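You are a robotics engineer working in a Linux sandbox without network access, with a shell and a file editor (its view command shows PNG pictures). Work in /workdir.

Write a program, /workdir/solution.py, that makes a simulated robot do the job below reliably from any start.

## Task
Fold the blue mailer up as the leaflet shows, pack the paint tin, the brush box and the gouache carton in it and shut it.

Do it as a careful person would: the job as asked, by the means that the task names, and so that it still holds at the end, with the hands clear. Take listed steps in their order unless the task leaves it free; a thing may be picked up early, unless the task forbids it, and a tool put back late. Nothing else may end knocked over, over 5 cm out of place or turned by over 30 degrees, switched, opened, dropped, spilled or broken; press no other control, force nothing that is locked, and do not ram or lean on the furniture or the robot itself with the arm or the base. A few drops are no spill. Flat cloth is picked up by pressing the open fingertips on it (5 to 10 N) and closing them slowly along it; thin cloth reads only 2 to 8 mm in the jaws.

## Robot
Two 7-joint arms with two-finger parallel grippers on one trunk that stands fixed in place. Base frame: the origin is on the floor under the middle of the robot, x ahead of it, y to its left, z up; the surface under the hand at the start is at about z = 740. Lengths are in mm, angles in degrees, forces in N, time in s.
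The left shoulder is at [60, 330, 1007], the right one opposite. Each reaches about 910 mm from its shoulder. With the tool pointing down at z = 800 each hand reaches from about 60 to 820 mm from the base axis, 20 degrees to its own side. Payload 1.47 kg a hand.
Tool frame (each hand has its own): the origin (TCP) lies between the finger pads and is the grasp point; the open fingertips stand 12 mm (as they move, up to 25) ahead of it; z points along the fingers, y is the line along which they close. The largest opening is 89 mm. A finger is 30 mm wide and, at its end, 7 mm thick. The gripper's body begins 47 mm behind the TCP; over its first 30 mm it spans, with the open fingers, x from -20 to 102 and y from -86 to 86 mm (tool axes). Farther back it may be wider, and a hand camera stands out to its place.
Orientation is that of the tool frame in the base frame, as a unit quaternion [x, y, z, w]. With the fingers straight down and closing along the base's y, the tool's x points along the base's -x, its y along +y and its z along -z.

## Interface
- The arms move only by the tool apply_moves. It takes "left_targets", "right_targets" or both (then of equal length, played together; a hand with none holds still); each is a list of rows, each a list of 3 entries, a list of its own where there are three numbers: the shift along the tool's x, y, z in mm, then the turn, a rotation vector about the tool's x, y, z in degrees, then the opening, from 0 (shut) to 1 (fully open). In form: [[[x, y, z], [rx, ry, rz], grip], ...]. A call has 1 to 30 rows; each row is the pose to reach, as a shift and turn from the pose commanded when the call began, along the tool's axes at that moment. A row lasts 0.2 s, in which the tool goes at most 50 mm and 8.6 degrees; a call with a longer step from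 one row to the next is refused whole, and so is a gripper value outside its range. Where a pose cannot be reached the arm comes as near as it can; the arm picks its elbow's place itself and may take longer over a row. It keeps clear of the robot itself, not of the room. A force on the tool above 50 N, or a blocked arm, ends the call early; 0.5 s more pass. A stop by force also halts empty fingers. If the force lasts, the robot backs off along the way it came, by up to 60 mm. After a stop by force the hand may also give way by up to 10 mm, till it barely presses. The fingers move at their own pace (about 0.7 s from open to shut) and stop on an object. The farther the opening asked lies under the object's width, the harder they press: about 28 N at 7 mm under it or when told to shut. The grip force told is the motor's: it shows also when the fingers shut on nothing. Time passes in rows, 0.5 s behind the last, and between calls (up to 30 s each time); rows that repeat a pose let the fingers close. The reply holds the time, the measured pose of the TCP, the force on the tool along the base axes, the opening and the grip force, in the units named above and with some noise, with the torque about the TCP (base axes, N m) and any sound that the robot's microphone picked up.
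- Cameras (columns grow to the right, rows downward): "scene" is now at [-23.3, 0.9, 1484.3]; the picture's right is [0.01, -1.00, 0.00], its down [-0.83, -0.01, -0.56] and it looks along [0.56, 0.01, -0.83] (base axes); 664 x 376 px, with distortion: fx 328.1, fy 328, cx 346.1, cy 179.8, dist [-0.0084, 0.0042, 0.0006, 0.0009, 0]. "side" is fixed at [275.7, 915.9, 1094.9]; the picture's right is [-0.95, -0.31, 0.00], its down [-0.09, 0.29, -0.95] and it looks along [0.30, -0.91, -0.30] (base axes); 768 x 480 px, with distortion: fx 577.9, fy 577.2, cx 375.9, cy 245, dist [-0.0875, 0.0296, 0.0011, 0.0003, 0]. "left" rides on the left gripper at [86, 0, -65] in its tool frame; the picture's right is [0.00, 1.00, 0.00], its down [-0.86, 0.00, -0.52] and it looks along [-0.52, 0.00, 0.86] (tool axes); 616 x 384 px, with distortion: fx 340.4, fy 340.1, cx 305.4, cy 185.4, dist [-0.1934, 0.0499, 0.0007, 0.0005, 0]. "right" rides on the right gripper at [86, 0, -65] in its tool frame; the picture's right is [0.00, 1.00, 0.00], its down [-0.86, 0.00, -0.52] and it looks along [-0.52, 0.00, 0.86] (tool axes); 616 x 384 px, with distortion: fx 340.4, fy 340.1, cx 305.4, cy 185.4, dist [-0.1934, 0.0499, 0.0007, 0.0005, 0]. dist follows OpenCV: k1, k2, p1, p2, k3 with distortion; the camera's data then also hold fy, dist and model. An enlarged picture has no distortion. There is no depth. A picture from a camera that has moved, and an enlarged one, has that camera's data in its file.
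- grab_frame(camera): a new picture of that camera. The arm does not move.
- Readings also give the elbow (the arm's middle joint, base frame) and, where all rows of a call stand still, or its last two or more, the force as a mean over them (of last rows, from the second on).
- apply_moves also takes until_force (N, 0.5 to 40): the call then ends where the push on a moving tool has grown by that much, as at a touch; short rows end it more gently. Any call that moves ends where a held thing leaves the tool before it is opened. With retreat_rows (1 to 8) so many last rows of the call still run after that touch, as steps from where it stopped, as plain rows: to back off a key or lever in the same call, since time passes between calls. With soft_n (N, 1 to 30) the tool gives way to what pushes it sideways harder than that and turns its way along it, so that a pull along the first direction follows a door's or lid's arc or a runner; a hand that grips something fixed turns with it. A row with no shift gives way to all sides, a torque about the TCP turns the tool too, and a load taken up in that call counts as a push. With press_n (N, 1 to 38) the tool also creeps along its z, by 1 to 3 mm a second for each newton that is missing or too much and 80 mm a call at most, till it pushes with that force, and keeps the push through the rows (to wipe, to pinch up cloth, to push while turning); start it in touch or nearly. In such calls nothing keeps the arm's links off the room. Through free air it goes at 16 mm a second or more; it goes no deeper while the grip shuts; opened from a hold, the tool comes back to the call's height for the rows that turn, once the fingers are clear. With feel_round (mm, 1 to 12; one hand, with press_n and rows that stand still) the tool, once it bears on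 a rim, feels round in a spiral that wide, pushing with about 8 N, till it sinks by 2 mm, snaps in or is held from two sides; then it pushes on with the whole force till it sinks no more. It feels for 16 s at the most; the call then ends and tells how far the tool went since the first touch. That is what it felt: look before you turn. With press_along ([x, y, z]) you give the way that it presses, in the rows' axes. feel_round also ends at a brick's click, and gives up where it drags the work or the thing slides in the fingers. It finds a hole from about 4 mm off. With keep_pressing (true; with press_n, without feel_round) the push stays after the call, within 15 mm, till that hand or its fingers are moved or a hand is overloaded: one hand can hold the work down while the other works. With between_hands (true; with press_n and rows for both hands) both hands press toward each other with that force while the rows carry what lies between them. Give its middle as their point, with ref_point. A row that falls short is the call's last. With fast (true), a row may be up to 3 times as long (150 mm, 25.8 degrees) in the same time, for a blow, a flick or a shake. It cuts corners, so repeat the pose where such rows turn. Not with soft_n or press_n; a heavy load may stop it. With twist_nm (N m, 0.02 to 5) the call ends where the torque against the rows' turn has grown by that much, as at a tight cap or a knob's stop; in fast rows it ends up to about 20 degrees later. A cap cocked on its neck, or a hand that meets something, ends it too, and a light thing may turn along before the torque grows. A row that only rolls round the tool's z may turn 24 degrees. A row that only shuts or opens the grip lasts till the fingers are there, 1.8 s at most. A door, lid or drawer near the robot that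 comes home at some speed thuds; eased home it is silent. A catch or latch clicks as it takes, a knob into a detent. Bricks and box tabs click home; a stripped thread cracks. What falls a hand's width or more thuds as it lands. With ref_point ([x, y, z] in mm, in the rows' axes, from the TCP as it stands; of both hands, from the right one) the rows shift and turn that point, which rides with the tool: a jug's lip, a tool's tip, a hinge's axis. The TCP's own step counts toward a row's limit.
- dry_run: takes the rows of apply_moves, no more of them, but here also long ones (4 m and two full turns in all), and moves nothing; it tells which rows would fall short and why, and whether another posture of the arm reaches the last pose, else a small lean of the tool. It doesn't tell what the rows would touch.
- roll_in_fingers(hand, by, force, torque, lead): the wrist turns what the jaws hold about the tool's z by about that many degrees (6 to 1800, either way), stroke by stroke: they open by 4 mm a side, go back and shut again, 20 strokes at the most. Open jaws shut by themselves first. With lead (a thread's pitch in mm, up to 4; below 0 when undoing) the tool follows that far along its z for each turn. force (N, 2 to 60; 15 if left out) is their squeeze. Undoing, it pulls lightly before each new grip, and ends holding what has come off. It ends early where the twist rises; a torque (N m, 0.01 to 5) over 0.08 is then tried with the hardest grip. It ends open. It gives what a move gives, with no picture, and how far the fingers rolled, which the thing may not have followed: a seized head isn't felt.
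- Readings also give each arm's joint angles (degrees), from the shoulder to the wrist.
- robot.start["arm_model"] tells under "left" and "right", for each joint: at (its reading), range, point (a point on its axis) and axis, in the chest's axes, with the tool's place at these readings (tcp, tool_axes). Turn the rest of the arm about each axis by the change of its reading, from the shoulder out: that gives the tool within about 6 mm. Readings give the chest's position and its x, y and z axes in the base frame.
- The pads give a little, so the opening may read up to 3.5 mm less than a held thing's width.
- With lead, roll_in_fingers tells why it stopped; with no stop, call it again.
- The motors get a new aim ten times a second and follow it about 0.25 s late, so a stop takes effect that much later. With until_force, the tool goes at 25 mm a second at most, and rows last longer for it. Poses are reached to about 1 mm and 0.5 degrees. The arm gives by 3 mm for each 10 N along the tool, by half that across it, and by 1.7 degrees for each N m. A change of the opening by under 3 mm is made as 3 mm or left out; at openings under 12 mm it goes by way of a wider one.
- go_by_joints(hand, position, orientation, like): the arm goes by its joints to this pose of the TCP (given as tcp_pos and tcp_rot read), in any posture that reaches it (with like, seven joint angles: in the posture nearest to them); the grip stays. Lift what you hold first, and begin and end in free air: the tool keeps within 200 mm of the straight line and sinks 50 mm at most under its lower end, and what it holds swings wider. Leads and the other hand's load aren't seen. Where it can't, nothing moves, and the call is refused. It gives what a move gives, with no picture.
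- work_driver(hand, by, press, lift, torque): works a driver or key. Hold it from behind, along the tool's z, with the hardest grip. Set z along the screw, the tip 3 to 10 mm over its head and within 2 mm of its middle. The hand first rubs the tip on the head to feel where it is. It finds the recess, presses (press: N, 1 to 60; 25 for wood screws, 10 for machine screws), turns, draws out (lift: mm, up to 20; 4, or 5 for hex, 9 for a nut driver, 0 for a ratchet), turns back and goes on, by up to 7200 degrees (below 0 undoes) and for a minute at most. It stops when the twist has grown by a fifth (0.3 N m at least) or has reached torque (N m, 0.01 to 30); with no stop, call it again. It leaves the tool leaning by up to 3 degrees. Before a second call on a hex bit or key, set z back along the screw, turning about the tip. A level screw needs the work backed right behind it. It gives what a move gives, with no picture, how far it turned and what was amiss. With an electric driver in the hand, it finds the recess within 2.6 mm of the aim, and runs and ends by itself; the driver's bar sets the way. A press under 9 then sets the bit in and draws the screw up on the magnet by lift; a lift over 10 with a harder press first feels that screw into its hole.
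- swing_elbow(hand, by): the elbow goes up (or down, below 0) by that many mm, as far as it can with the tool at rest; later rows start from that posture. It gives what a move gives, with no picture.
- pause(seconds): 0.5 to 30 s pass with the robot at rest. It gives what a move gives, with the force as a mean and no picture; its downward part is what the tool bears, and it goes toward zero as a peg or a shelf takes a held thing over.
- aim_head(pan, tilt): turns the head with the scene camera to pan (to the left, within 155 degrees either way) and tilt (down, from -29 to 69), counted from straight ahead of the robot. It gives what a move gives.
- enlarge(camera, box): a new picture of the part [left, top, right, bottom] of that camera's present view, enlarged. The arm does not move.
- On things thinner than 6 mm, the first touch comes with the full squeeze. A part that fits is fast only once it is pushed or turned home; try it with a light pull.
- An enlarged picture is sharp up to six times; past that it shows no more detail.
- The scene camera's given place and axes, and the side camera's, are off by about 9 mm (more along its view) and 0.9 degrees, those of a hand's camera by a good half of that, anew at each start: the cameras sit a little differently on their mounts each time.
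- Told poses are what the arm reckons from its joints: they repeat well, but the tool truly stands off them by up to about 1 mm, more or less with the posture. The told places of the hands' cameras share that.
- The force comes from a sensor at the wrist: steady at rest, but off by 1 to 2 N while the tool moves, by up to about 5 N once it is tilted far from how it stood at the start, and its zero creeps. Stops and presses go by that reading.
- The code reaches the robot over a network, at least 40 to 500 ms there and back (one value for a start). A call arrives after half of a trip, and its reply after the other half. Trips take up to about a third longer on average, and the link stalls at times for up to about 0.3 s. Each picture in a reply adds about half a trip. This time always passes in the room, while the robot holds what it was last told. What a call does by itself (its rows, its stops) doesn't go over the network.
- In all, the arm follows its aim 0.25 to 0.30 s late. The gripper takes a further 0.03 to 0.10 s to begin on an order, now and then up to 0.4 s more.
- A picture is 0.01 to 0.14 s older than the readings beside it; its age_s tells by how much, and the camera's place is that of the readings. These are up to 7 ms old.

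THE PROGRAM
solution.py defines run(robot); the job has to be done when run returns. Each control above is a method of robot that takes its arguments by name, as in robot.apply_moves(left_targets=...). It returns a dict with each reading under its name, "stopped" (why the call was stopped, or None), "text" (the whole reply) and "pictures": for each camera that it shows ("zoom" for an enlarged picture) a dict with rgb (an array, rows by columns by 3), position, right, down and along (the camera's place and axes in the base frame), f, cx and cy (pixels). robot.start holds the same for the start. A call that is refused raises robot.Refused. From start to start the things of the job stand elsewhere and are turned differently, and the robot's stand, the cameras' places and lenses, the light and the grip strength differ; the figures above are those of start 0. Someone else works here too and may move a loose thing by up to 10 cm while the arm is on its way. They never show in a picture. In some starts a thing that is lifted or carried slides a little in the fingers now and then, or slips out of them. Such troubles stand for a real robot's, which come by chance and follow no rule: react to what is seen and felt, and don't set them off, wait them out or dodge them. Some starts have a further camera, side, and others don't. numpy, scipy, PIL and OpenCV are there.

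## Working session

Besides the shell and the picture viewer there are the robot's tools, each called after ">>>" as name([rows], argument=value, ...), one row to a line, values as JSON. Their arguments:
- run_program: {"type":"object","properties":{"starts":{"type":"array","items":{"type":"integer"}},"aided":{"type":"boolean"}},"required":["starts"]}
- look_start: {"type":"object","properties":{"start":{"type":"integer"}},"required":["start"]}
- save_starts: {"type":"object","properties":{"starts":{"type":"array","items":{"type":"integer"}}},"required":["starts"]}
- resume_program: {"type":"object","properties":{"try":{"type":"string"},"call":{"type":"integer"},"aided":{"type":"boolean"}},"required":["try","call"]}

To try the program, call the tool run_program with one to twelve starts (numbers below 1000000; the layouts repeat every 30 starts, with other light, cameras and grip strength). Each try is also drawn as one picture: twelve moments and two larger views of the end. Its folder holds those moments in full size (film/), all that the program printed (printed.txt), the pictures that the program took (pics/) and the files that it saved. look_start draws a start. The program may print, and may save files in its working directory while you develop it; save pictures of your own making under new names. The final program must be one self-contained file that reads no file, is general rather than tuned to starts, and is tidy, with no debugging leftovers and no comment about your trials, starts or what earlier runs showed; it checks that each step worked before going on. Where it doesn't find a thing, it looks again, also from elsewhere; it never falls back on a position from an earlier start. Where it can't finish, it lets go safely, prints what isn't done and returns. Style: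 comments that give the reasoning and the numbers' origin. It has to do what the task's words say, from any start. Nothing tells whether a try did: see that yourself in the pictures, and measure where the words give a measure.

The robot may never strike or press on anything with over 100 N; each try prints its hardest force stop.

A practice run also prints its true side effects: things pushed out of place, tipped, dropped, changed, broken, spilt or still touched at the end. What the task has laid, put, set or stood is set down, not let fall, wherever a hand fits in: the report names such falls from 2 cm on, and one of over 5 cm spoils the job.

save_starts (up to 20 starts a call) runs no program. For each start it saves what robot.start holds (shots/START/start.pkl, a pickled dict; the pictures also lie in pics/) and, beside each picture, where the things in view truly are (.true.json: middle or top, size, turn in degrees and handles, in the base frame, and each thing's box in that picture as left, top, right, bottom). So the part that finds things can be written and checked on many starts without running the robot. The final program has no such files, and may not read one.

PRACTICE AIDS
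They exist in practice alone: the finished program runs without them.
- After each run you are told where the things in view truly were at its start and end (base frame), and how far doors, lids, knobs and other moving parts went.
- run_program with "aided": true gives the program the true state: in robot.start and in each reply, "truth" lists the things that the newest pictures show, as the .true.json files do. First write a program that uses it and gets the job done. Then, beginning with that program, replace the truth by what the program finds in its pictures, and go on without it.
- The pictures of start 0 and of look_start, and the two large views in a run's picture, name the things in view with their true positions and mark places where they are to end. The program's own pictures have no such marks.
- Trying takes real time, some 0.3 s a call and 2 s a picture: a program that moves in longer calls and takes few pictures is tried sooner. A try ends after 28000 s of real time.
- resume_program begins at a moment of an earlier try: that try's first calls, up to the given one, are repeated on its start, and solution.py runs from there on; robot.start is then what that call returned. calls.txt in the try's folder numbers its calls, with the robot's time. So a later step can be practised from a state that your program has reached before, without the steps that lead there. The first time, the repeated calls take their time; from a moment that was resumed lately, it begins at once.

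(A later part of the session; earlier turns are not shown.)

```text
truly, parts that move: blue mailer back wall turns from 90 (shut) to 0 (open) degrees: -0 at the start, -0 to 101.9 on the way, 91.1 at the end; blue mailer front wall turns from 90 (shut) to 0 (open) degrees: 0 at the start, 0 to 106 on the way, 89.3 at the end; blue mailer right outer wall turns from 90 (shut) to 0 (open) degrees: 0 at the start, 0 to 90.3 on the way, 89.6 at the end; blue mailer right back ear turns from 90 (shut) to 0 (open) degrees: 0 at the start, -19.3 to 137.8 on the way, 89.5 at the end; blue mailer left outer wall turns from 90 (shut) to 0 (open) degrees: 0 at the start, 0 to 90.3 on the way, 89.6 at the end; blue mailer left back ear turns from 90 (shut) to 0 (open) degrees: 0 at the start, -41.1 to 138.8 on the way, 89.6 at the end; blue mailer right front ear turns from 90 (shut) to 0 (open) degrees: -0 at the start, -0.2 to 138.3 on the way, 89.5 at the end; blue mailer right wall top turns from 90 (shut) to 0 (open) degrees: 0 at the start, 0 to 88.3 on the way, 87.1 at the end
Trouble in packing the paint tin: the right hand lost what it held.
Trouble in packing the paint tin: the right hand lost what it held.
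The mailer is folded, packed and shut.

start 137: the program ran to its end; ended at 853 s after 374 calls; force stops 0; side effects: none; picture: runs/110_start137/film.png
truly, at the start (base frame, mm): blue mailer middle [405.0, 244.0, 741.0], turned -82.0 degrees; paint tin middle [563.0, -178.0, 757.0], turned -78.0 degrees; blue mailer inside top [409.0, 245.0, 743.0], turned -82.0 degrees; brush box middle [487.0, -194.0, 757.0], turned -78.0 degrees; gouache carton middle [421.0, -208.0, 757.0], turned -78.0 degrees; blue mailer lid middle [593.0, 269.0, 741.0], turned to 0.0 degrees (shut 90.0, open 0.0); blue mailer back wall middle [500.0, 257.0, 741.0], turned to -0.0 degrees (shut 90.0, open 0.0); blue mailer left lid wing middle [578.0, 386.0, 741.0], turned to 0.0 degrees (shut 90.0, open 0.0); goods board middle [495.0, -193.0, 744.0], turned -78.0 degrees; blue mailer left back ear middle [482.0, 383.0, 741.0], turned to 0.0 degrees (shut 90.0, open 0.0); blue mailer tuck flap middle [683.0, 281.0, 741.0], turned to -0.0 degrees (shut 90.0, open 0.0); blue mailer right lid wing middle [609.0, 153.0, 741.0], turned to 0.0 degrees (shut 90.0, open 0.0); blue mailer left outer wall middle [386.0, 381.0, 741.0], turned to 0.0 degrees (shut 90.0, open 0.0); blue mailer right back ear middle [515.0, 130.0, 741.0], turned to 0.0 degrees (shut 90.0, open 0.0); blue mailer left wall top middle [381.0, 419.0, 741.0], turned to 0.0 degrees (shut 90.0, open 0.0); blue mailer left inner wall middle [377.0, 456.0, 741.0], turned to 0.0 degrees (shut 90.0, open 0.0)
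truly, at the end (base frame, mm): blue mailer middle [453.0, 141.0, 741.0], turned -95.0 degrees; paint tin middle [453.0, 142.0, 751.0], turned -95.0 degrees; blue mailer inside top [457.0, 141.0, 743.0], turned -95.0 degrees; brush box middle [454.0, 143.0, 767.0], turned -95.0 degrees; gouache carton middle [453.0, 143.0, 783.0], turned -95.0 degrees; goods board middle [495.0, -193.0, 744.0], turned -78.0 degrees; blue mailer left wall top middle [462.0, 241.0, 810.0], turned to 90.8 degrees (shut 90.0, open 0.0); blue mailer left front ear middle [428.0, 244.0, 775.0], turned to 89.5 degrees (shut 90.0, open 0.0); blue mailer left outer wall middle [463.0, 244.0, 776.0], turned to 89.6 degrees (shut 90.0, open 0.0); blue mailer left lid wing middle [462.0, 232.0, 782.0], turned to 90.9 degrees (shut 90.0, open 0.0); blue mailer left inner wall middle [462.0, 237.0, 776.0], turned to 88.6 degrees (shut 90.0, open 0.0); blue mailer left back ear middle [496.0, 238.0, 774.0], turned to 89.6 degrees (shut 90.0, open 0.0); blue mailer lid middle [454.0, 141.0, 808.0], turned to 91.1 degrees (shut 90.0, open 0.0); blue mailer front wall middle [392.0, 146.0, 776.0], turned to 89.3 degrees (shut 90.0, open 0.0); blue mailer right wall top middle [445.0, 41.0, 811.0], turned to 88.2 degrees (shut 90.0, open 0.0); blue mailer tuck flap middle [395.0, 146.0, 775.0], turned to 88.5 degrees (shut 90.0, open 0.0)
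truly, parts that move: blue mailer lid turns from 90 (shut) to 0 (open) degrees: 0 at the start, -94.8 to 91.1 on the way, 91.1 at the end; blue mailer back wall turns from 90 (shut) to 0 (open) degrees: -0 at the start, -0 to 92.2 on the way, 91.1 at the end; blue mailer left lid wing turns from 90 (shut) to 0 (open) degrees: 0 at the start, -2.1 to 172 on the way, 90.9 at the end; blue mailer left back ear turns from 90 (shut) to 0 (open) degrees: 0 at the start, -60.9 to 134.2 on the way, 89.6 at the end; blue mailer tuck flap turns from 90 (shut) to 0 (open) degrees: -0 at the start, -1.3 to 119.3 on the way, 88.5 at the end; blue mailer right lid wing turns from 90 (shut) to 0 (open) degrees: 0 at the start, 0 to 172 on the way, 89.2 at the end; blue mailer left outer wall turns from 90 (shut) to 0 (open) degrees: 0 at the start, 0 to 90 on the way, 89.6 at the end; blue mailer right back ear turns from 90 (shut) to 0 (open) degrees: 0 at the start, -32.6 to 138.7 on the way, 89.5 at the end
Trouble in packing the gouache carton: the gouache carton is not where it seemed to be.
The mailer is folded, packed and shut.

start 138: the program ran to its end; ended at 187 s after 101 calls; force stops 0; side effects: none; picture: runs/110_start138/film.png
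truly, at the start (base frame, mm): blue mailer middle [471.0, 166.0, 741.0], turned -76.0 degrees; paint tin middle [552.0, -297.0, 757.0], turned 174.0 degrees; blue mailer inside top [475.0, 167.0, 743.0], turned -76.0 degrees; brush box middle [560.0, -219.0, 757.0], turned 174.0 degrees; gouache carton middle [567.0, -153.0, 757.0], turned 174.0 degrees; goods board middle [559.0, -227.0, 744.0], turned 174.0 degrees; blue mailer right inner wall middle [522.0, -41.0, 741.0], turned to 0.0 degrees (shut 90.0, open 0.0); blue mailer right wall top middle [513.0, -4.0, 741.0], turned to 0.0 degrees (shut 90.0, open 0.0); blue mailer front wall middle [378.0, 144.0, 741.0], turned to 0.0 degrees (shut 90.0, open 0.0); blue mailer left front ear middle [348.0, 268.0, 741.0], turned to -0.0 degrees (shut 90.0, open 0.0); blue mailer left outer wall middle [438.0, 300.0, 741.0], turned to 0.0 degrees (shut 90.0, open 0.0); blue mailer right front ear middle [409.0, 20.0, 741.0], turned to -0.0 degrees (shut 90.0, open 0.0); blue mailer left wall top middle [429.0, 337.0, 741.0], turned to 0.0 degrees (shut 90.0, open 0.0); blue mailer right outer wall middle [504.0, 32.0, 741.0], turned to 0.0 degrees (shut 90.0, open 0.0); blue mailer back wall middle [564.0, 189.0, 741.0], turned to -0.0 degrees (shut 90.0, open 0.0); blue mailer left back ear middle [532.0, 313.0, 741.0], turned to 0.0 degrees (shut 90.0, open 0.0)
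truly, at the end (base frame, mm): blue mailer middle [469.0, 166.0, 742.0], turned -76.0 degrees; paint tin middle [552.0, -297.0, 757.0], turned 174.0 degrees; blue mailer inside top [473.0, 167.0, 743.0], turned -76.0 degrees; brush box middle [560.0, -219.0, 757.0], turned 174.0 degrees; gouache carton middle [567.0, -153.0, 757.0], turned 174.0 degrees; blue mailer left inner wall middle [418.0, 373.0, 742.0], turned to -0.0 degrees (shut 90.0, open 0.0); blue mailer left wall top middle [427.0, 337.0, 742.0], turned to -0.0 degrees (shut 90.0, open 0.0); blue mailer left front ear middle [362.0, 271.0, 770.0], turned to 0.0 degrees (shut 90.0, open 0.0); blue mailer left outer wall middle [436.0, 300.0, 742.0], turned to 0.0 degrees (shut 90.0, open 0.0); goods board middle [559.0, -227.0, 744.0], turned 174.0 degrees; blue mailer left back ear middle [530.0, 313.0, 742.0], turned to 0.0 degrees (shut 90.0, open 0.0); blue mailer left lid wing middle [626.0, 327.0, 742.0], turned to 0.0 degrees (shut 90.0, open 0.0); blue mailer right inner wall middle [520.0, -41.0, 742.0], turned to -0.0 degrees (shut 90.0, open 0.0); blue mailer front wall middle [392.0, 147.0, 771.0], turned to 59.2 degrees (shut 90.0, open 0.0); blue mailer right front ear middle [424.0, 24.0, 770.0], turned to -0.0 degrees (shut 90.0, open 0.0)
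truly, parts that move: blue mailer right inner wall turns from 90 (shut) to 0 (open) degrees: 0 at the start, 0 to 0 on the way, -0 at the end; blue mailer right wall top turns from 90 (shut) to 0 (open) degrees: 0 at the start, 0 to 0 on the way, -0 at the end; blue mailer front wall turns from 90 (shut) to 0 (open) degrees: 0 at the start, 0 to 106.4 on the way, 59.2 at the end; blue mailer left front ear turns from 90 (shut) to 0 (open) degrees: -0 at the start, -0 to -0 on the way, 0 at the end; blue mailer left outer wall turns from 90 (shut) to 0 (open) degrees: 0 at the start, 0 to 0 on the way, 0 at the end; blue mailer right front ear turns from 90 (shut) to 0 (open) degrees: -0 at the start, -0 to -0 on the way, -0 at the end; blue mailer left wall top turns from 90 (shut) to 0 (open) degrees: 0 at the start, 0 to 0 on the way, -0 at the end; blue mailer right outer wall turns from 90 (shut) to 0 (open) degrees: 0 at the start, 0 to 0 on the way, 0 at the end
Trouble in folding up the back wall: the mailer has been moved.
Trouble in folding up the back wall: the mailer has been moved.
Trouble in folding up the back wall: the mailer has been moved.
Trouble in folding up the back wall: the mailer has been moved.
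Trouble in folding up the back wall: the mailer has been moved.
Trouble in folding up the back wall: the mailer has been moved.
Not done: folding up the back wall, folding in the left ears, folding in the right ears, locking the right side wall, locking the left side wall, opening the lid wide, measuring the tray, packing the paint tin, packing the brush box, packing the gouache carton, folding the tuck flap, folding the lid's wings, shutting the lid.

start 139: the program ran to its end; ended at 752 s after 361 calls; force stops 0; side effects: none; picture: runs/110_start139/film.png
truly, at the start (base frame, mm): blue mailer middle [567.0, 270.0, 741.0], turned -76.0 degrees; paint tin middle [700.0, -169.0, 757.0], turned -75.0 degrees; blue mailer inside top [571.0, 270.0, 743.0], turned -76.0 degrees; brush box middle [625.0, -189.0, 757.0], turned -75.0 degrees; gouache carton middle [560.0, -206.0, 757.0], turned -75.0 degrees; blue mailer front wall middle [474.0, 247.0, 741.0], turned to 0.0 degrees (shut 90.0, open 0.0); blue mailer left front ear middle [445.0, 371.0, 741.0], turned to -0.0 degrees (shut 90.0, open 0.0); blue mailer right front ear middle [506.0, 123.0, 741.0], turned to -0.0 degrees (shut 90.0, open 0.0); goods board middle [632.0, -187.0, 744.0], turned -75.0 degrees; blue mailer left outer wall middle [534.0, 404.0, 741.0], turned to 0.0 degrees (shut 90.0, open 0.0); blue mailer right outer wall middle [600.0, 136.0, 741.0], turned to 0.0 degrees (shut 90.0, open 0.0); blue mailer left wall top middle [525.0, 440.0, 741.0], turned to 0.0 degrees (shut 90.0, open 0.0); blue mailer right wall top middle [609.0, 99.0, 741.0], turned to 0.0 degrees (shut 90.0, open 0.0); blue mailer left inner wall middle [516.0, 476.0, 741.0], turned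 to 0.0 degrees (shut 90.0, open 0.0); blue mailer back wall middle [661.0, 293.0, 741.0], turned to -0.0 degrees (shut 90.0, open 0.0); blue mailer right inner wall middle [618.0, 63.0, 741.0], turned to 0.0 degrees (shut 90.0, open 0.0)
truly, at the end (base frame, mm): blue mailer middle [453.0, 138.0, 741.0], turned -95.0 degrees; paint tin middle [452.0, 139.0, 751.0], turned -95.0 degrees; blue mailer inside top [457.0, 137.0, 743.0], turned -95.0 degrees; brush box middle [454.0, 141.0, 767.0], turned -95.0 degrees; gouache carton middle [454.0, 141.0, 783.0], turned -95.0 degrees; blue mailer left wall top middle [462.0, 237.0, 810.0], turned to 90.5 degrees (shut 90.0, open 0.0); blue mailer left front ear middle [428.0, 240.0, 775.0], turned to 89.5 degrees (shut 90.0, open 0.0); blue mailer left outer wall middle [463.0, 241.0, 776.0], turned to 89.6 degrees (shut 90.0, open 0.0); blue mailer left lid wing middle [462.0, 229.0, 782.0], turned to 89.2 degrees (shut 90.0, open 0.0); blue mailer left inner wall middle [462.0, 234.0, 776.0], turned to 88.9 degrees (shut 90.0, open 0.0); blue mailer left back ear middle [495.0, 234.0, 774.0], turned to 89.6 degrees (shut 90.0, open 0.0); goods board middle [632.0, -187.0, 744.0], turned -75.0 degrees; blue mailer lid middle [454.0, 137.0, 808.0], turned to 91.1 degrees (shut 90.0, open 0.0); blue mailer right wall top middle [444.0, 38.0, 811.0], turned to 84.1 degrees (shut 90.0, open 0.0); blue mailer front wall middle [392.0, 143.0, 776.0], turned to 89.3 degrees (shut 90.0, open 0.0); blue mailer tuck flap middle [395.0, 143.0, 775.0], turned to 88.5 degrees (shut 90.0, open 0.0)
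truly, parts that move: blue mailer front wall turns from 90 (shut) to 0 (open) degrees: 0 at the start, 0 to 106.3 on the way, 89.3 at the end; blue mailer left front ear turns from 90 (shut) to 0 (open) degrees: -0 at the start, -0 to 134.1 on the way, 89.5 at the end; blue mailer right front ear turns from 90 (shut) to 0 (open) degrees: -0 at the start, -0.1 to 140.5 on the way, 89.5 at the end; blue mailer left outer wall turns from 90 (shut) to 0 (open) degrees: 0 at the start, 0 to 90 on the way, 89.6 at the end; blue mailer right outer wall turns from 90 (shut) to 0 (open) degrees: 0 at the start, 0 to 90.4 on the way, 89.6 at the end; blue mailer left wall top turns from 90 (shut) to 0 (open) degrees: 0 at the start, 0 to 98.1 on the way, 90.5 at the end; blue mailer right wall top turns from 90 (shut) to 0 (open) degrees: 0 at the start, 0 to 85.6 on the way, 84.1 at the end; blue mailer left inner wall turns from 90 (shut) to 0 (open) degrees: 0 at the start, 0 to 105.1 on the way, 88.9 at the end
The mailer is folded, packed and shut.

start 140: the program ran to its end; ended at 742 s after 361 calls; force stops 0; side effects: none; picture: runs/110_start140/film.png
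truly, at the start (base frame, mm): blue mailer middle [346.0, 109.0, 741.0], turned -120.0 degrees; paint tin middle [319.0, -327.0, 757.0], turned 87.0 degrees; blue mailer inside top [349.0, 107.0, 743.0], turned -120.0 degrees; brush box middle [397.0, -330.0, 757.0], turned 87.0 degrees; gouache carton middle [463.0, -333.0, 757.0], turned 87.0 degrees; goods board middle [389.0, -330.0, 744.0], turned 87.0 degrees; blue mailer left lid wing middle [570.0, 115.0, 741.0], turned to 0.0 degrees (shut 90.0, open 0.0); blue mailer lid middle [511.0, 13.0, 741.0], turned to -0.0 degrees (shut 90.0, open 0.0); blue mailer left back ear middle [492.0, 172.0, 741.0], turned to 0.0 degrees (shut 90.0, open 0.0); blue mailer back wall middle [429.0, 61.0, 741.0], turned to -0.0 degrees (shut 90.0, open 0.0); blue mailer tuck flap middle [589.0, -32.0, 741.0], turned to -0.0 degrees (shut 90.0, open 0.0); blue mailer right lid wing middle [452.0, -89.0, 741.0], turned to 0.0 degrees (shut 90.0, open 0.0); blue mailer left outer wall middle [415.0, 228.0, 741.0], turned to 0.0 degrees (shut 90.0, open 0.0); blue mailer left wall top middle [434.0, 261.0, 741.0], turned to 0.0 degrees (shut 90.0, open 0.0); blue mailer right back ear middle [364.0, -49.0, 741.0], turned to 0.0 degrees (shut 90.0, open 0.0); blue mailer left inner wall middle [453.0, 293.0, 741.0], turned to 0.0 degrees (shut 90.0, open 0.0)
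truly, at the end (base frame, mm): blue mailer middle [454.0, 143.0, 741.0], turned -94.0 degrees; paint tin middle [453.0, 143.0, 751.0], turned 86.0 degrees; blue mailer inside top [457.0, 143.0, 743.0], turned -94.0 degrees; brush box middle [454.0, 145.0, 767.0], turned 86.0 degrees; gouache carton middle [453.0, 144.0, 783.0], turned 86.0 degrees; goods board middle [389.0, -330.0, 744.0], turned 87.0 degrees; blue mailer left wall top middle [461.0, 243.0, 810.0], turned to 92.9 degrees (shut 90.0, open 0.0); blue mailer left front ear middle [426.0, 246.0, 775.0], turned to 89.5 degrees (shut 90.0, open 0.0); blue mailer left outer wall middle [461.0, 247.0, 776.0], turned to 89.6 degrees (shut 90.0, open 0.0); blue mailer left lid wing middle [461.0, 235.0, 782.0], turned to 90.6 degrees (shut 90.0, open 0.0); blue mailer left inner wall middle [460.0, 240.0, 776.0], turned to 86.5 degrees (shut 90.0, open 0.0); blue mailer left back ear middle [494.0, 241.0, 774.0], turned to 89.6 degrees (shut 90.0, open 0.0); blue mailer lid middle [454.0, 143.0, 808.0], turned to 91.1 degrees (shut 90.0, open 0.0); yellow painting smock middle [689.0, 682.0, 772.0], its own corners (two of the hem, then the upper outer ends) [[684.0, 761.0, 741.0], [693.0, 689.0, 741.0], [591.0, 633.0, 741.0], [766.0, 737.0, 741.0]], the middle of its top edge [667.0, 599.0, 745.0], 20% lying open; blue mailer front wall middle [392.0, 148.0, 776.0], turned to 89.3 degrees (shut 90.0, open 0.0); blue mailer tuck flap middle [395.0, 148.0, 775.0], turned to 88.5 degrees (shut 90.0, open 0.0)
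truly, parts that move: blue mailer left lid wing turns from 90 (shut) to 0 (open) degrees: 0 at the start, -3.8 to 172 on the way, 90.6 at the end; blue mailer lid turns from 90 (shut) to 0 (open) degrees: -0 at the start, -94.2 to 91.1 on the way, 91.1 at the end; blue mailer left back ear turns from 90 (shut) to 0 (open) degrees: 0 at the start, -49.1 to 140 on the way, 89.6 at the end; blue mailer back wall turns from 90 (shut) to 0 (open) degrees: -0 at the start, -0 to 91.1 on the way, 91.1 at the end; blue mailer tuck flap turns from 90 (shut) to 0 (open) degrees: -0 at the start, -1.4 to 119.3 on the way, 88.5 at the end; blue mailer right lid wing turns from 90 (shut) to 0 (open) degrees: 0 at the start, 0 to 172 on the way, 89.2 at the end; blue mailer left outer wall turns from 90 (shut) to 0 (open) degrees: 0 at the start, 0 to 90.1 on the way, 89.6 at the end; blue mailer left wall top turns from 90 (shut) to 0 (open) degrees: 0 at the start, 0 to 98.1 on the way, 92.9 at the end
The mailer is folded, packed and shut.

start 141: the program ran to its end; ended at 918 s after 373 calls; force stops 0; side effects: none; picture: runs/110_start141/film.png
truly, at the start (base frame, mm): blue mailer middle [383.0, 99.0, 741.0], turned -80.0 degrees; paint tin middle [443.0, -277.0, 757.0], turned -15.0 degrees; blue mailer inside top [387.0, 100.0, 743.0], turned -80.0 degrees; brush box middle [423.0, -352.0, 757.0], turned -15.0 degrees; gouache carton middle [406.0, -417.0, 757.0], turned -15.0 degrees; blue mailer back wall middle [478.0, 115.0, 741.0], turned to -0.0 degrees (shut 90.0, open 0.0); blue mailer right back ear middle [498.0, -11.0, 741.0], turned to 0.0 degrees (shut 90.0, open 0.0); blue mailer lid middle [571.0, 131.0, 741.0], turned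 to -0.0 degrees (shut 90.0, open 0.0); blue mailer right outer wall middle [406.0, -37.0, 741.0], turned to 0.0 degrees (shut 90.0, open 0.0); goods board middle [425.0, -345.0, 744.0], turned -15.0 degrees; blue mailer right lid wing middle [591.0, 15.0, 741.0], turned to 0.0 degrees (shut 90.0, open 0.0); blue mailer left back ear middle [455.0, 241.0, 741.0], turned to 0.0 degrees (shut 90.0, open 0.0); blue mailer right wall top middle [412.0, -74.0, 741.0], turned to 0.0 degrees (shut 90.0, open 0.0); blue mailer front wall middle [289.0, 83.0, 741.0], turned to 0.0 degrees (shut 90.0, open 0.0); blue mailer left outer wall middle [360.0, 235.0, 741.0], turned to 0.0 degrees (shut 90.0, open 0.0); blue mailer left lid wing middle [552.0, 247.0, 741.0], turned to 0.0 degrees (shut 90.0, open 0.0)
truly, at the end (base frame, mm): blue mailer middle [454.0, 140.0, 741.0], turned -93.0 degrees; paint tin middle [452.0, 139.0, 751.0], turned 87.0 degrees; blue mailer inside top [458.0, 139.0, 743.0], turned -93.0 degrees; brush box middle [453.0, 142.0, 767.0], turned 87.0 degrees; gouache carton middle [452.0, 139.0, 783.0], turned -93.0 degrees; goods board middle [425.0, -345.0, 744.0], turned -15.0 degrees; blue mailer left wall top middle [459.0, 240.0, 810.0], turned to 93.1 degrees (shut 90.0, open 0.0); blue mailer left front ear middle [425.0, 242.0, 775.0], turned to 89.5 degrees (shut 90.0, open 0.0); blue mailer left outer wall middle [460.0, 243.0, 776.0], turned to 89.6 degrees (shut 90.0, open 0.0); blue mailer left lid wing middle [460.0, 232.0, 782.0], turned to 89.2 degrees (shut 90.0, open 0.0); blue mailer left inner wall middle [459.0, 236.0, 776.0], turned to 86.3 degrees (shut 90.0, open 0.0); blue mailer left back ear middle [493.0, 238.0, 774.0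], turned to 89.6 degrees (shut 90.0, open 0.0); blue mailer lid middle [454.0, 140.0, 808.0], turned to 91.1 degrees (shut 90.0, open 0.0); yellow painting smock middle [689.0, 682.0, 772.0], its own corners (two of the hem, then the upper outer ends) [[684.0, 761.0, 741.0], [693.0, 689.0, 741.0], [591.0, 633.0, 741.0], [766.0, 737.0, 741.0]], the middle of its top edge [667.0, 599.0, 745.0], 20% lying open; blue mailer right wall top middle [448.0, 40.0, 811.0], turned to 87.5 degrees (shut 90.0, open 0.0); blue mailer front wall middle [392.0, 143.0, 776.0], turned to 89.3 degrees (shut 90.0, open 0.0)
truly, parts that move: blue mailer back wall turns from 90 (shut) to 0 (open) degrees: -0 at the start, -0 to 91.2 on the way, 91.1 at the end; blue mailer right back ear turns from 90 (shut) to 0 (open) degrees: 0 at the start, -7.8 to 137.8 on the way, 89.5 at the end; blue mailer lid turns from 90 (shut) to 0 (open) degrees: -0 at the start, -93.8 to 91.1 on the way, 91.1 at the end; blue mailer right outer wall turns from 90 (shut) to 0 (open) degrees: 0 at the start, 0 to 90.4 on the way, 89.6 at the end; blue mailer right lid wing turns from 90 (shut) to 0 (open) degrees: 0 at the start, 0 to 172 on the way, 89.2 at the end; blue mailer left back ear turns from 90 (shut) to 0 (open) degrees: 0 at the start, -21.2 to 137.8 on the way, 89.6 at the end; blue mailer right wall top turns from 90 (shut) to 0 (open) degrees: 0 at the start, 0 to 88.7 on the way, 87.5 at the end; blue mailer front wall turns from 90 (shut) to 0 (open) degrees: 0 at the start, 0 to 105.3 on the way, 89.3 at the end
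The mailer is folded, packed and shut.

start 142: the program ran to its end; ended at 772 s after 360 calls; force stops 0; side effects: none; picture: runs/110_start142/film.png
truly, at the start (base frame, mm): blue mailer middle [554.0, 262.0, 741.0], turned -114.0 degrees; paint tin middle [491.0, -127.0, 757.0], turned 52.0 degrees; blue mailer inside top [557.0, 260.0, 743.0], turned -114.0 degrees; brush box middle [553.0, -175.0, 757.0], turned 52.0 degrees; gouache carton middle [606.0, -216.0, 757.0], turned 52.0 degrees; goods board middle [546.0, -170.0, 744.0], turned 52.0 degrees; blue mailer right front ear middle [416.0, 183.0, 741.0], turned to -0.0 degrees (shut 90.0, open 0.0); blue mailer front wall middle [466.0, 300.0, 741.0], turned to 0.0 degrees (shut 90.0, open 0.0); blue mailer right outer wall middle [498.0, 135.0, 741.0], turned to 0.0 degrees (shut 90.0, open 0.0); blue mailer right wall top middle [483.0, 100.0, 741.0], turned to 0.0 degrees (shut 90.0, open 0.0); blue mailer right inner wall middle [468.0, 66.0, 741.0], turned to 0.0 degrees (shut 90.0, open 0.0); blue mailer right back ear middle [589.0, 107.0, 741.0], turned to 0.0 degrees (shut 90.0, open 0.0); blue mailer left front ear middle [518.0, 416.0, 741.0], turned to -0.0 degrees (shut 90.0, open 0.0); blue mailer back wall middle [642.0, 223.0, 741.0], turned to -0.0 degrees (shut 90.0, open 0.0); blue mailer left outer wall middle [609.0, 388.0, 741.0], turned to 0.0 degrees (shut 90.0, open 0.0); blue mailer left wall top middle [624.0, 423.0, 741.0], turned to 0.0 degrees (shut 90.0, open 0.0)
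truly, at the end (base frame, mm): blue mailer middle [453.0, 138.0, 741.0], turned -93.0 degrees; paint tin middle [452.0, 139.0, 751.0], turned 87.0 degrees; blue mailer inside top [457.0, 138.0, 743.0], turned -93.0 degrees; brush box middle [453.0, 142.0, 767.0], turned 87.0 degrees; gouache carton middle [451.0, 141.0, 783.0], turned 87.0 degrees; blue mailer left wall top middle [459.0, 239.0, 810.0], turned to 92.1 degrees (shut 90.0, open 0.0); blue mailer left front ear middle [424.0, 240.0, 775.0], turned to 89.5 degrees (shut 90.0, open 0.0); blue mailer left outer wall middle [459.0, 242.0, 776.0], turned to 89.6 degrees (shut 90.0, open 0.0); goods board middle [546.0, -170.0, 744.0], turned 52.0 degrees; blue mailer left lid wing middle [459.0, 231.0, 782.0], turned to 89.2 degrees (shut 90.0, open 0.0); blue mailer left inner wall middle [459.0, 235.0, 776.0], turned to 87.3 degrees (shut 90.0, open 0.0); blue mailer left back ear middle [492.0, 237.0, 774.0], turned to 89.6 degrees (shut 90.0, open 0.0); blue mailer lid middle [453.0, 138.0, 808.0], turned to 91.1 degrees (shut 90.0, open 0.0); blue mailer right wall top middle [448.0, 38.0, 811.0], turned to 88.4 degrees (shut 90.0, open 0.0); blue mailer front wall middle [391.0, 142.0, 776.0], turned to 89.3 degrees (shut 90.0, open 0.0); blue mailer tuck flap middle [394.0, 142.0, 775.0], turned to 88.5 degrees (shut 90.0, open 0.0)
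truly, parts that move: blue mailer right front ear turns from 90 (shut) to 0 (open) degrees: -0 at the start, -0 to 137.7 on the way, 89.5 at the end; blue mailer front wall turns from 90 (shut) to 0 (open) degrees: 0 at the start, 0 to 104.2 on the way, 89.3 at the end; blue mailer right outer wall turns from 90 (shut) to 0 (open) degrees: 0 at the start, 0 to 90.3 on the way, 89.6 at the end; blue mailer right wall top turns from 90 (shut) to 0 (open) degrees: 0 at the start, 0 to 89.6 on the way, 88.4 at the end; blue mailer right inner wall turns from 90 (shut) to 0 (open) degrees: 0 at the start, 0 to 109.1 on the way, 91 at the end; blue mailer right back ear turns from 90 (shut) to 0 (open) degrees: 0 at the start, -33.7 to 139.7 on the way, 89.5 at the end; blue mailer left front ear turns from 90 (shut) to 0 (open) degrees: -0 at the start, -0 to 138.1 on the way, 89.5 at the end; blue mailer back wall turns from 90 (shut) to 0 (open) degrees: -0 at the start, -0 to 93.3 on the way, 91.1 at the end
The mailer is folded, packed and shut.

start 143: the program ran to its end; ended at 979 s after 396 calls; force stops 0; side effects: none; picture: runs/110_start143/film.png
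truly, at the start (base frame, mm): blue mailer middle [345.0, 241.0, 741.0], turned -103.0 degrees; paint tin middle [371.0, -191.0, 757.0], turned 69.0 degrees; blue mailer inside top [349.0, 240.0, 743.0], turned -103.0 degrees; brush box middle [443.0, -220.0, 757.0], turned 69.0 degrees; gouache carton middle [506.0, -244.0, 757.0], turned 69.0 degrees; blue mailer lid middle [531.0, 197.0, 741.0], turned to 0.0 degrees (shut 90.0, open 0.0); blue mailer back wall middle [439.0, 219.0, 741.0], turned to -0.0 degrees (shut 90.0, open 0.0); blue mailer left lid wing middle [559.0, 311.0, 741.0], turned to 0.0 degrees (shut 90.0, open 0.0); blue mailer tuck flap middle [619.0, 176.0, 741.0], turned to -0.0 degrees (shut 90.0, open 0.0); blue mailer right lid wing middle [504.0, 82.0, 741.0], turned to 0.0 degrees (shut 90.0, open 0.0); blue mailer left back ear middle [467.0, 343.0, 741.0], turned to 0.0 degrees (shut 90.0, open 0.0); blue mailer right back ear middle [408.0, 95.0, 741.0], turned to 0.0 degrees (shut 90.0, open 0.0); goods board middle [436.0, -217.0, 744.0], turned 69.0 degrees; blue mailer left outer wall middle [378.0, 375.0, 741.0], turned to 0.0 degrees (shut 90.0, open 0.0); blue mailer right outer wall middle [313.0, 107.0, 741.0], turned to 0.0 degrees (shut 90.0, open 0.0); blue mailer left wall top middle [386.0, 412.0, 741.0], turned to 0.0 degrees (shut 90.0, open 0.0)
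truly, at the end (base frame, mm): blue mailer middle [456.0, 140.0, 741.0], turned -94.0 degrees; paint tin middle [454.0, 139.0, 751.0], turned 86.0 degrees; blue mailer inside top [460.0, 139.0, 743.0], turned -94.0 degrees; brush box middle [455.0, 140.0, 767.0], turned 86.0 degrees; gouache carton middle [455.0, 141.0, 783.0], turned 86.0 degrees; goods board middle [436.0, -217.0, 744.0], turned 69.0 degrees; blue mailer left wall top middle [463.0, 240.0, 810.0], turned to 91.9 degrees (shut 90.0, open 0.0); blue mailer left front ear middle [428.0, 242.0, 775.0], turned to 89.5 degrees (shut 90.0, open 0.0); blue mailer left outer wall middle [463.0, 243.0, 776.0], turned to 89.6 degrees (shut 90.0, open 0.0); blue mailer left lid wing middle [463.0, 232.0, 782.0], turned to 89.2 degrees (shut 90.0, open 0.0); blue mailer left inner wall middle [462.0, 236.0, 776.0], turned to 87.5 degrees (shut 90.0, open 0.0); blue mailer left back ear middle [496.0, 237.0, 774.0], turned to 89.6 degrees (shut 90.0, open 0.0); blue mailer lid middle [457.0, 139.0, 808.0], turned to 91.1 degrees (shut 90.0, open 0.0); blue mailer right wall top middle [450.0, 39.0, 811.0], turned to 87.6 degrees (shut 90.0, open 0.0); blue mailer front wall middle [395.0, 143.0, 776.0], turned to 89.3 degrees (shut 90.0, open 0.0); blue mailer tuck flap middle [398.0, 143.0, 775.0], turned to 88.5 degrees (shut 90.0, open 0.0)
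truly, parts that move: blue mailer lid turns from 90 (shut) to 0 (open) degrees: 0 at the start, -93.1 to 91.1 on the way, 91.1 at the end; blue mailer back wall turns from 90 (shut) to 0 (open) degrees: -0 at the start, -0 to 91.5 on the way, 91.1 at the end; blue mailer left lid wing turns from 90 (shut) to 0 (open) degrees: 0 at the start, -3.4 to 172 on the way, 89.2 at the end; blue mailer tuck flap turns from 90 (shut) to 0 (open) degrees: -0 at the start, -1.2 to 120.1 on the way, 88.5 at the end; blue mailer right lid wing turns from 90 (shut) to 0 (open) degrees: 0 at the start, 0 to 172 on the way, 89.2 at the end; blue mailer left back ear turns from 90 (shut) to 0 (open) degrees: 0 at the start, -46.3 to 138 on the way, 89.6 at the end; blue mailer right back ear turns from 90 (shut) to 0 (open) degrees: 0 at the start, -23.2 to 136.9 on the way, 89.6 at the end; blue mailer left outer wall turns from 90 (shut) to 0 (open) degrees: 0 at the start, 0 to 90 on the way, 89.6 at the end
Trouble in packing the gouache carton: the right hand lost what it held.
The mailer is folded, packed and shut.

start 144: the program ran to its end; ended at 756 s after 372 calls; force stops 0; side effects: none; picture: runs/110_start144/film.png
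truly, at the start (base frame, mm): blue mailer middle [391.0, 235.0, 741.0], turned -81.0 degrees; paint tin middle [578.0, -125.0, 757.0], turned -7.0 degrees; blue mailer inside top [395.0, 235.0, 743.0], turned -81.0 degrees; brush box middle [569.0, -202.0, 757.0], turned -7.0 degrees; gouache carton middle [561.0, -268.0, 757.0], turned -7.0 degrees; goods board middle [570.0, -194.0, 744.0], turned -7.0 degrees; blue mailer right inner wall middle [424.0, 24.0, 741.0], turned to 0.0 degrees (shut 90.0, open 0.0); blue mailer right outer wall middle [412.0, 98.0, 741.0], turned to 0.0 degrees (shut 90.0, open 0.0); blue mailer right back ear middle [504.0, 123.0, 741.0], turned to 0.0 degrees (shut 90.0, open 0.0); blue mailer right wall top middle [418.0, 61.0, 741.0], turned to 0.0 degrees (shut 90.0, open 0.0); blue mailer back wall middle [487.0, 249.0, 741.0], turned to -0.0 degrees (shut 90.0, open 0.0); blue mailer right front ear middle [317.0, 94.0, 741.0], turned to -0.0 degrees (shut 90.0, open 0.0); blue mailer front wall middle [297.0, 220.0, 741.0], turned to 0.0 degrees (shut 90.0, open 0.0); blue mailer right lid wing middle [598.0, 147.0, 741.0], turned to 0.0 degrees (shut 90.0, open 0.0); blue mailer lid middle [580.0, 263.0, 741.0], turned to -0.0 degrees (shut 90.0, open 0.0); blue mailer left back ear middle [466.0, 375.0, 741.0], turned to 0.0 degrees (shut 90.0, open 0.0)
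truly, at the end (base frame, mm): blue mailer middle [453.0, 138.0, 741.0], turned -94.0 degrees; paint tin middle [453.0, 139.0, 751.0], turned -93.0 degrees; blue mailer inside top [457.0, 138.0, 743.0], turned -94.0 degrees; brush box middle [452.0, 139.0, 767.0], turned -93.0 degrees; gouache carton middle [453.0, 141.0, 783.0], turned 87.0 degrees; blue mailer left wall top middle [460.0, 238.0, 810.0], turned to 92.6 degrees (shut 90.0, open 0.0); blue mailer left front ear middle [425.0, 241.0, 775.0], turned to 89.5 degrees (shut 90.0, open 0.0); blue mailer left outer wall middle [460.0, 242.0, 776.0], turned to 89.6 degrees (shut 90.0, open 0.0); goods board middle [570.0, -194.0, 744.0], turned -7.0 degrees; blue mailer left lid wing middle [460.0, 231.0, 782.0], turned to 89.2 degrees (shut 90.0, open 0.0); blue mailer left inner wall middle [459.0, 235.0, 776.0], turned to 86.8 degrees (shut 90.0, open 0.0); blue mailer left back ear middle [493.0, 236.0, 774.0], turned to 89.6 degrees (shut 90.0, open 0.0); blue mailer lid middle [453.0, 138.0, 808.0], turned to 91.1 degrees (shut 90.0, open 0.0); blue mailer right wall top middle [447.0, 38.0, 811.0], turned to 86.9 degrees (shut 90.0, open 0.0); blue mailer front wall middle [391.0, 142.0, 776.0], turned to 89.3 degrees (shut 90.0, open 0.0); blue mailer tuck flap middle [394.0, 142.0, 775.0], turned to 88.5 degrees (shut 90.0, open 0.0)
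truly, parts that move: blue mailer right inner wall turns from 90 (shut) to 0 (open) degrees: 0 at the start, 0 to 110.8 on the way, 92.5 at the end; blue mailer right outer wall turns from 90 (shut) to 0 (open) degrees: 0 at the start, 0 to 90.3 on the way, 89.6 at the end; blue mailer right back ear turns from 90 (shut) to 0 (open) degrees: 0 at the start, -34.7 to 138.1 on the way, 89.5 at the end; blue mailer right wall top turns from 90 (shut) to 0 (open) degrees: 0 at the start, -0.1 to 87.6 on the way, 86.9 at the end; blue mailer back wall turns from 90 (shut) to 0 (open) degrees: -0 at the start, -0 to 98.1 on the way, 91.1 at the end; blue mailer right front ear turns from 90 (shut) to 0 (open) degrees: -0 at the start, -0.1 to 139.1 on the way, 89.5 at the end; blue mailer front wall turns from 90 (shut) to 0 (open) degrees: 0 at the start, 0 to 104.9 on the way, 89.3 at the end; blue mailer right lid wing turns from 90 (shut) to 0 (open) degrees: 0 at the start, 0 to 172 on the way, 89.2 at the end
The mailer is folded, packed and shut.

start 145: the program ran to its end; ended at 763 s after 378 calls; force stops 0; side effects: none; picture: runs/110_start145/film.png
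truly, at the start (base frame, mm): blue mailer middle [468.0, 216.0, 741.0], turned -104.0 degrees; paint tin middle [608.0, -194.0, 757.0], turned -111.0 degrees; blue mailer inside top [471.0, 215.0, 743.0], turned -104.0 degrees; brush box middle [535.0, -166.0, 757.0], turned -111.0 degrees; gouache carton middle [472.0, -142.0, 757.0], turned -111.0 degrees; blue mailer front wall middle [375.0, 240.0, 741.0], turned to 0.0 degrees (shut 90.0, open 0.0); goods board middle [542.0, -169.0, 744.0], turned -111.0 degrees; blue mailer right outer wall middle [433.0, 83.0, 741.0], turned to 0.0 degrees (shut 90.0, open 0.0); blue mailer right front ear middle [344.0, 116.0, 741.0], turned to -0.0 degrees (shut 90.0, open 0.0); blue mailer back wall middle [561.0, 192.0, 741.0], turned to -0.0 degrees (shut 90.0, open 0.0); blue mailer right wall top middle [424.0, 46.0, 741.0], turned to 0.0 degrees (shut 90.0, open 0.0); blue mailer right inner wall middle [415.0, 10.0, 741.0], turned to 0.0 degrees (shut 90.0, open 0.0); blue mailer right back ear middle [528.0, 69.0, 741.0], turned to 0.0 degrees (shut 90.0, open 0.0); blue mailer left front ear middle [408.0, 363.0, 741.0], turned to -0.0 degrees (shut 90.0, open 0.0); blue mailer left outer wall middle [502.0, 350.0, 741.0], turned to 0.0 degrees (shut 90.0, open 0.0); blue mailer left back ear middle [591.0, 316.0, 741.0], turned to 0.0 degrees (shut 90.0, open 0.0)
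truly, at the end (base frame, mm): blue mailer middle [450.0, 138.0, 741.0], turned -94.0 degrees; paint tin middle [447.0, 139.0, 751.0], turned -94.0 degrees; blue mailer inside top [454.0, 138.0, 743.0], turned -94.0 degrees; brush box middle [447.0, 139.0, 767.0], turned -94.0 degrees; gouache carton middle [447.0, 139.0, 783.0], turned -93.0 degrees; blue mailer left wall top middle [456.0, 238.0, 810.0], turned to 92.9 degrees (shut 90.0, open 0.0); blue mailer left front ear middle [422.0, 240.0, 775.0], turned to 89.5 degrees (shut 90.0, open 0.0); blue mailer left outer wall middle [456.0, 242.0, 776.0], turned to 89.6 degrees (shut 90.0, open 0.0); goods board middle [542.0, -169.0, 744.0], turned -111.0 degrees; blue mailer left lid wing middle [457.0, 230.0, 782.0], turned to 89.2 degrees (shut 90.0, open 0.0); blue mailer left inner wall middle [456.0, 235.0, 776.0], turned to 86.5 degrees (shut 90.0, open 0.0); blue mailer left back ear middle [489.0, 236.0, 774.0], turned to 89.6 degrees (shut 90.0, open 0.0); blue mailer lid middle [450.0, 138.0, 808.0], turned to 91.1 degrees (shut 90.0, open 0.0); blue mailer right wall top middle [444.0, 38.0, 811.0], turned to 88.3 degrees (shut 90.0, open 0.0); blue mailer front wall middle [388.0, 142.0, 776.0], turned to 89.3 degrees (shut 90.0, open 0.0); blue mailer tuck flap middle [391.0, 142.0, 775.0], turned to 88.5 degrees (shut 90.0, open 0.0)
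truly, parts that move: blue mailer front wall turns from 90 (shut) to 0 (open) degrees: 0 at the start, 0 to 104.4 on the way, 89.3 at the end; blue mailer right outer wall turns from 90 (shut) to 0 (open) degrees: 0 at the start, 0 to 90.3 on the way, 89.6 at the end; blue mailer right front ear turns from 90 (shut) to 0 (open) degrees: -0 at the start, -0 to 139 on the way, 89.5 at the end; blue mailer back wall turns from 90 (shut) to 0 (open) degrees: -0 at the start, -0 to 92.3 on the way, 91.1 at the end; blue mailer right wall top turns from 90 (shut) to 0 (open) degrees: 0 at the start, 0 to 90.5 on the way, 88.3 at the end; blue mailer right inner wall turns from 90 (shut) to 0 (open) degrees: 0 at the start, 0 to 115.3 on the way, 91.1 at the end; blue mailer right back ear turns from 90 (shut) to 0 (open) degrees: 0 at the start, -32.1 to 137.6 on the way, 89.6 at the end; blue mailer left front ear turns from 90 (shut) to 0 (open) degrees: -0 at the start, -0.1 to 138.4 on the way, 89.5 at the end
Trouble in packing the gouache carton: the gouache carton is not where it seemed to be.
The mailer is folded, packed and shut.
```

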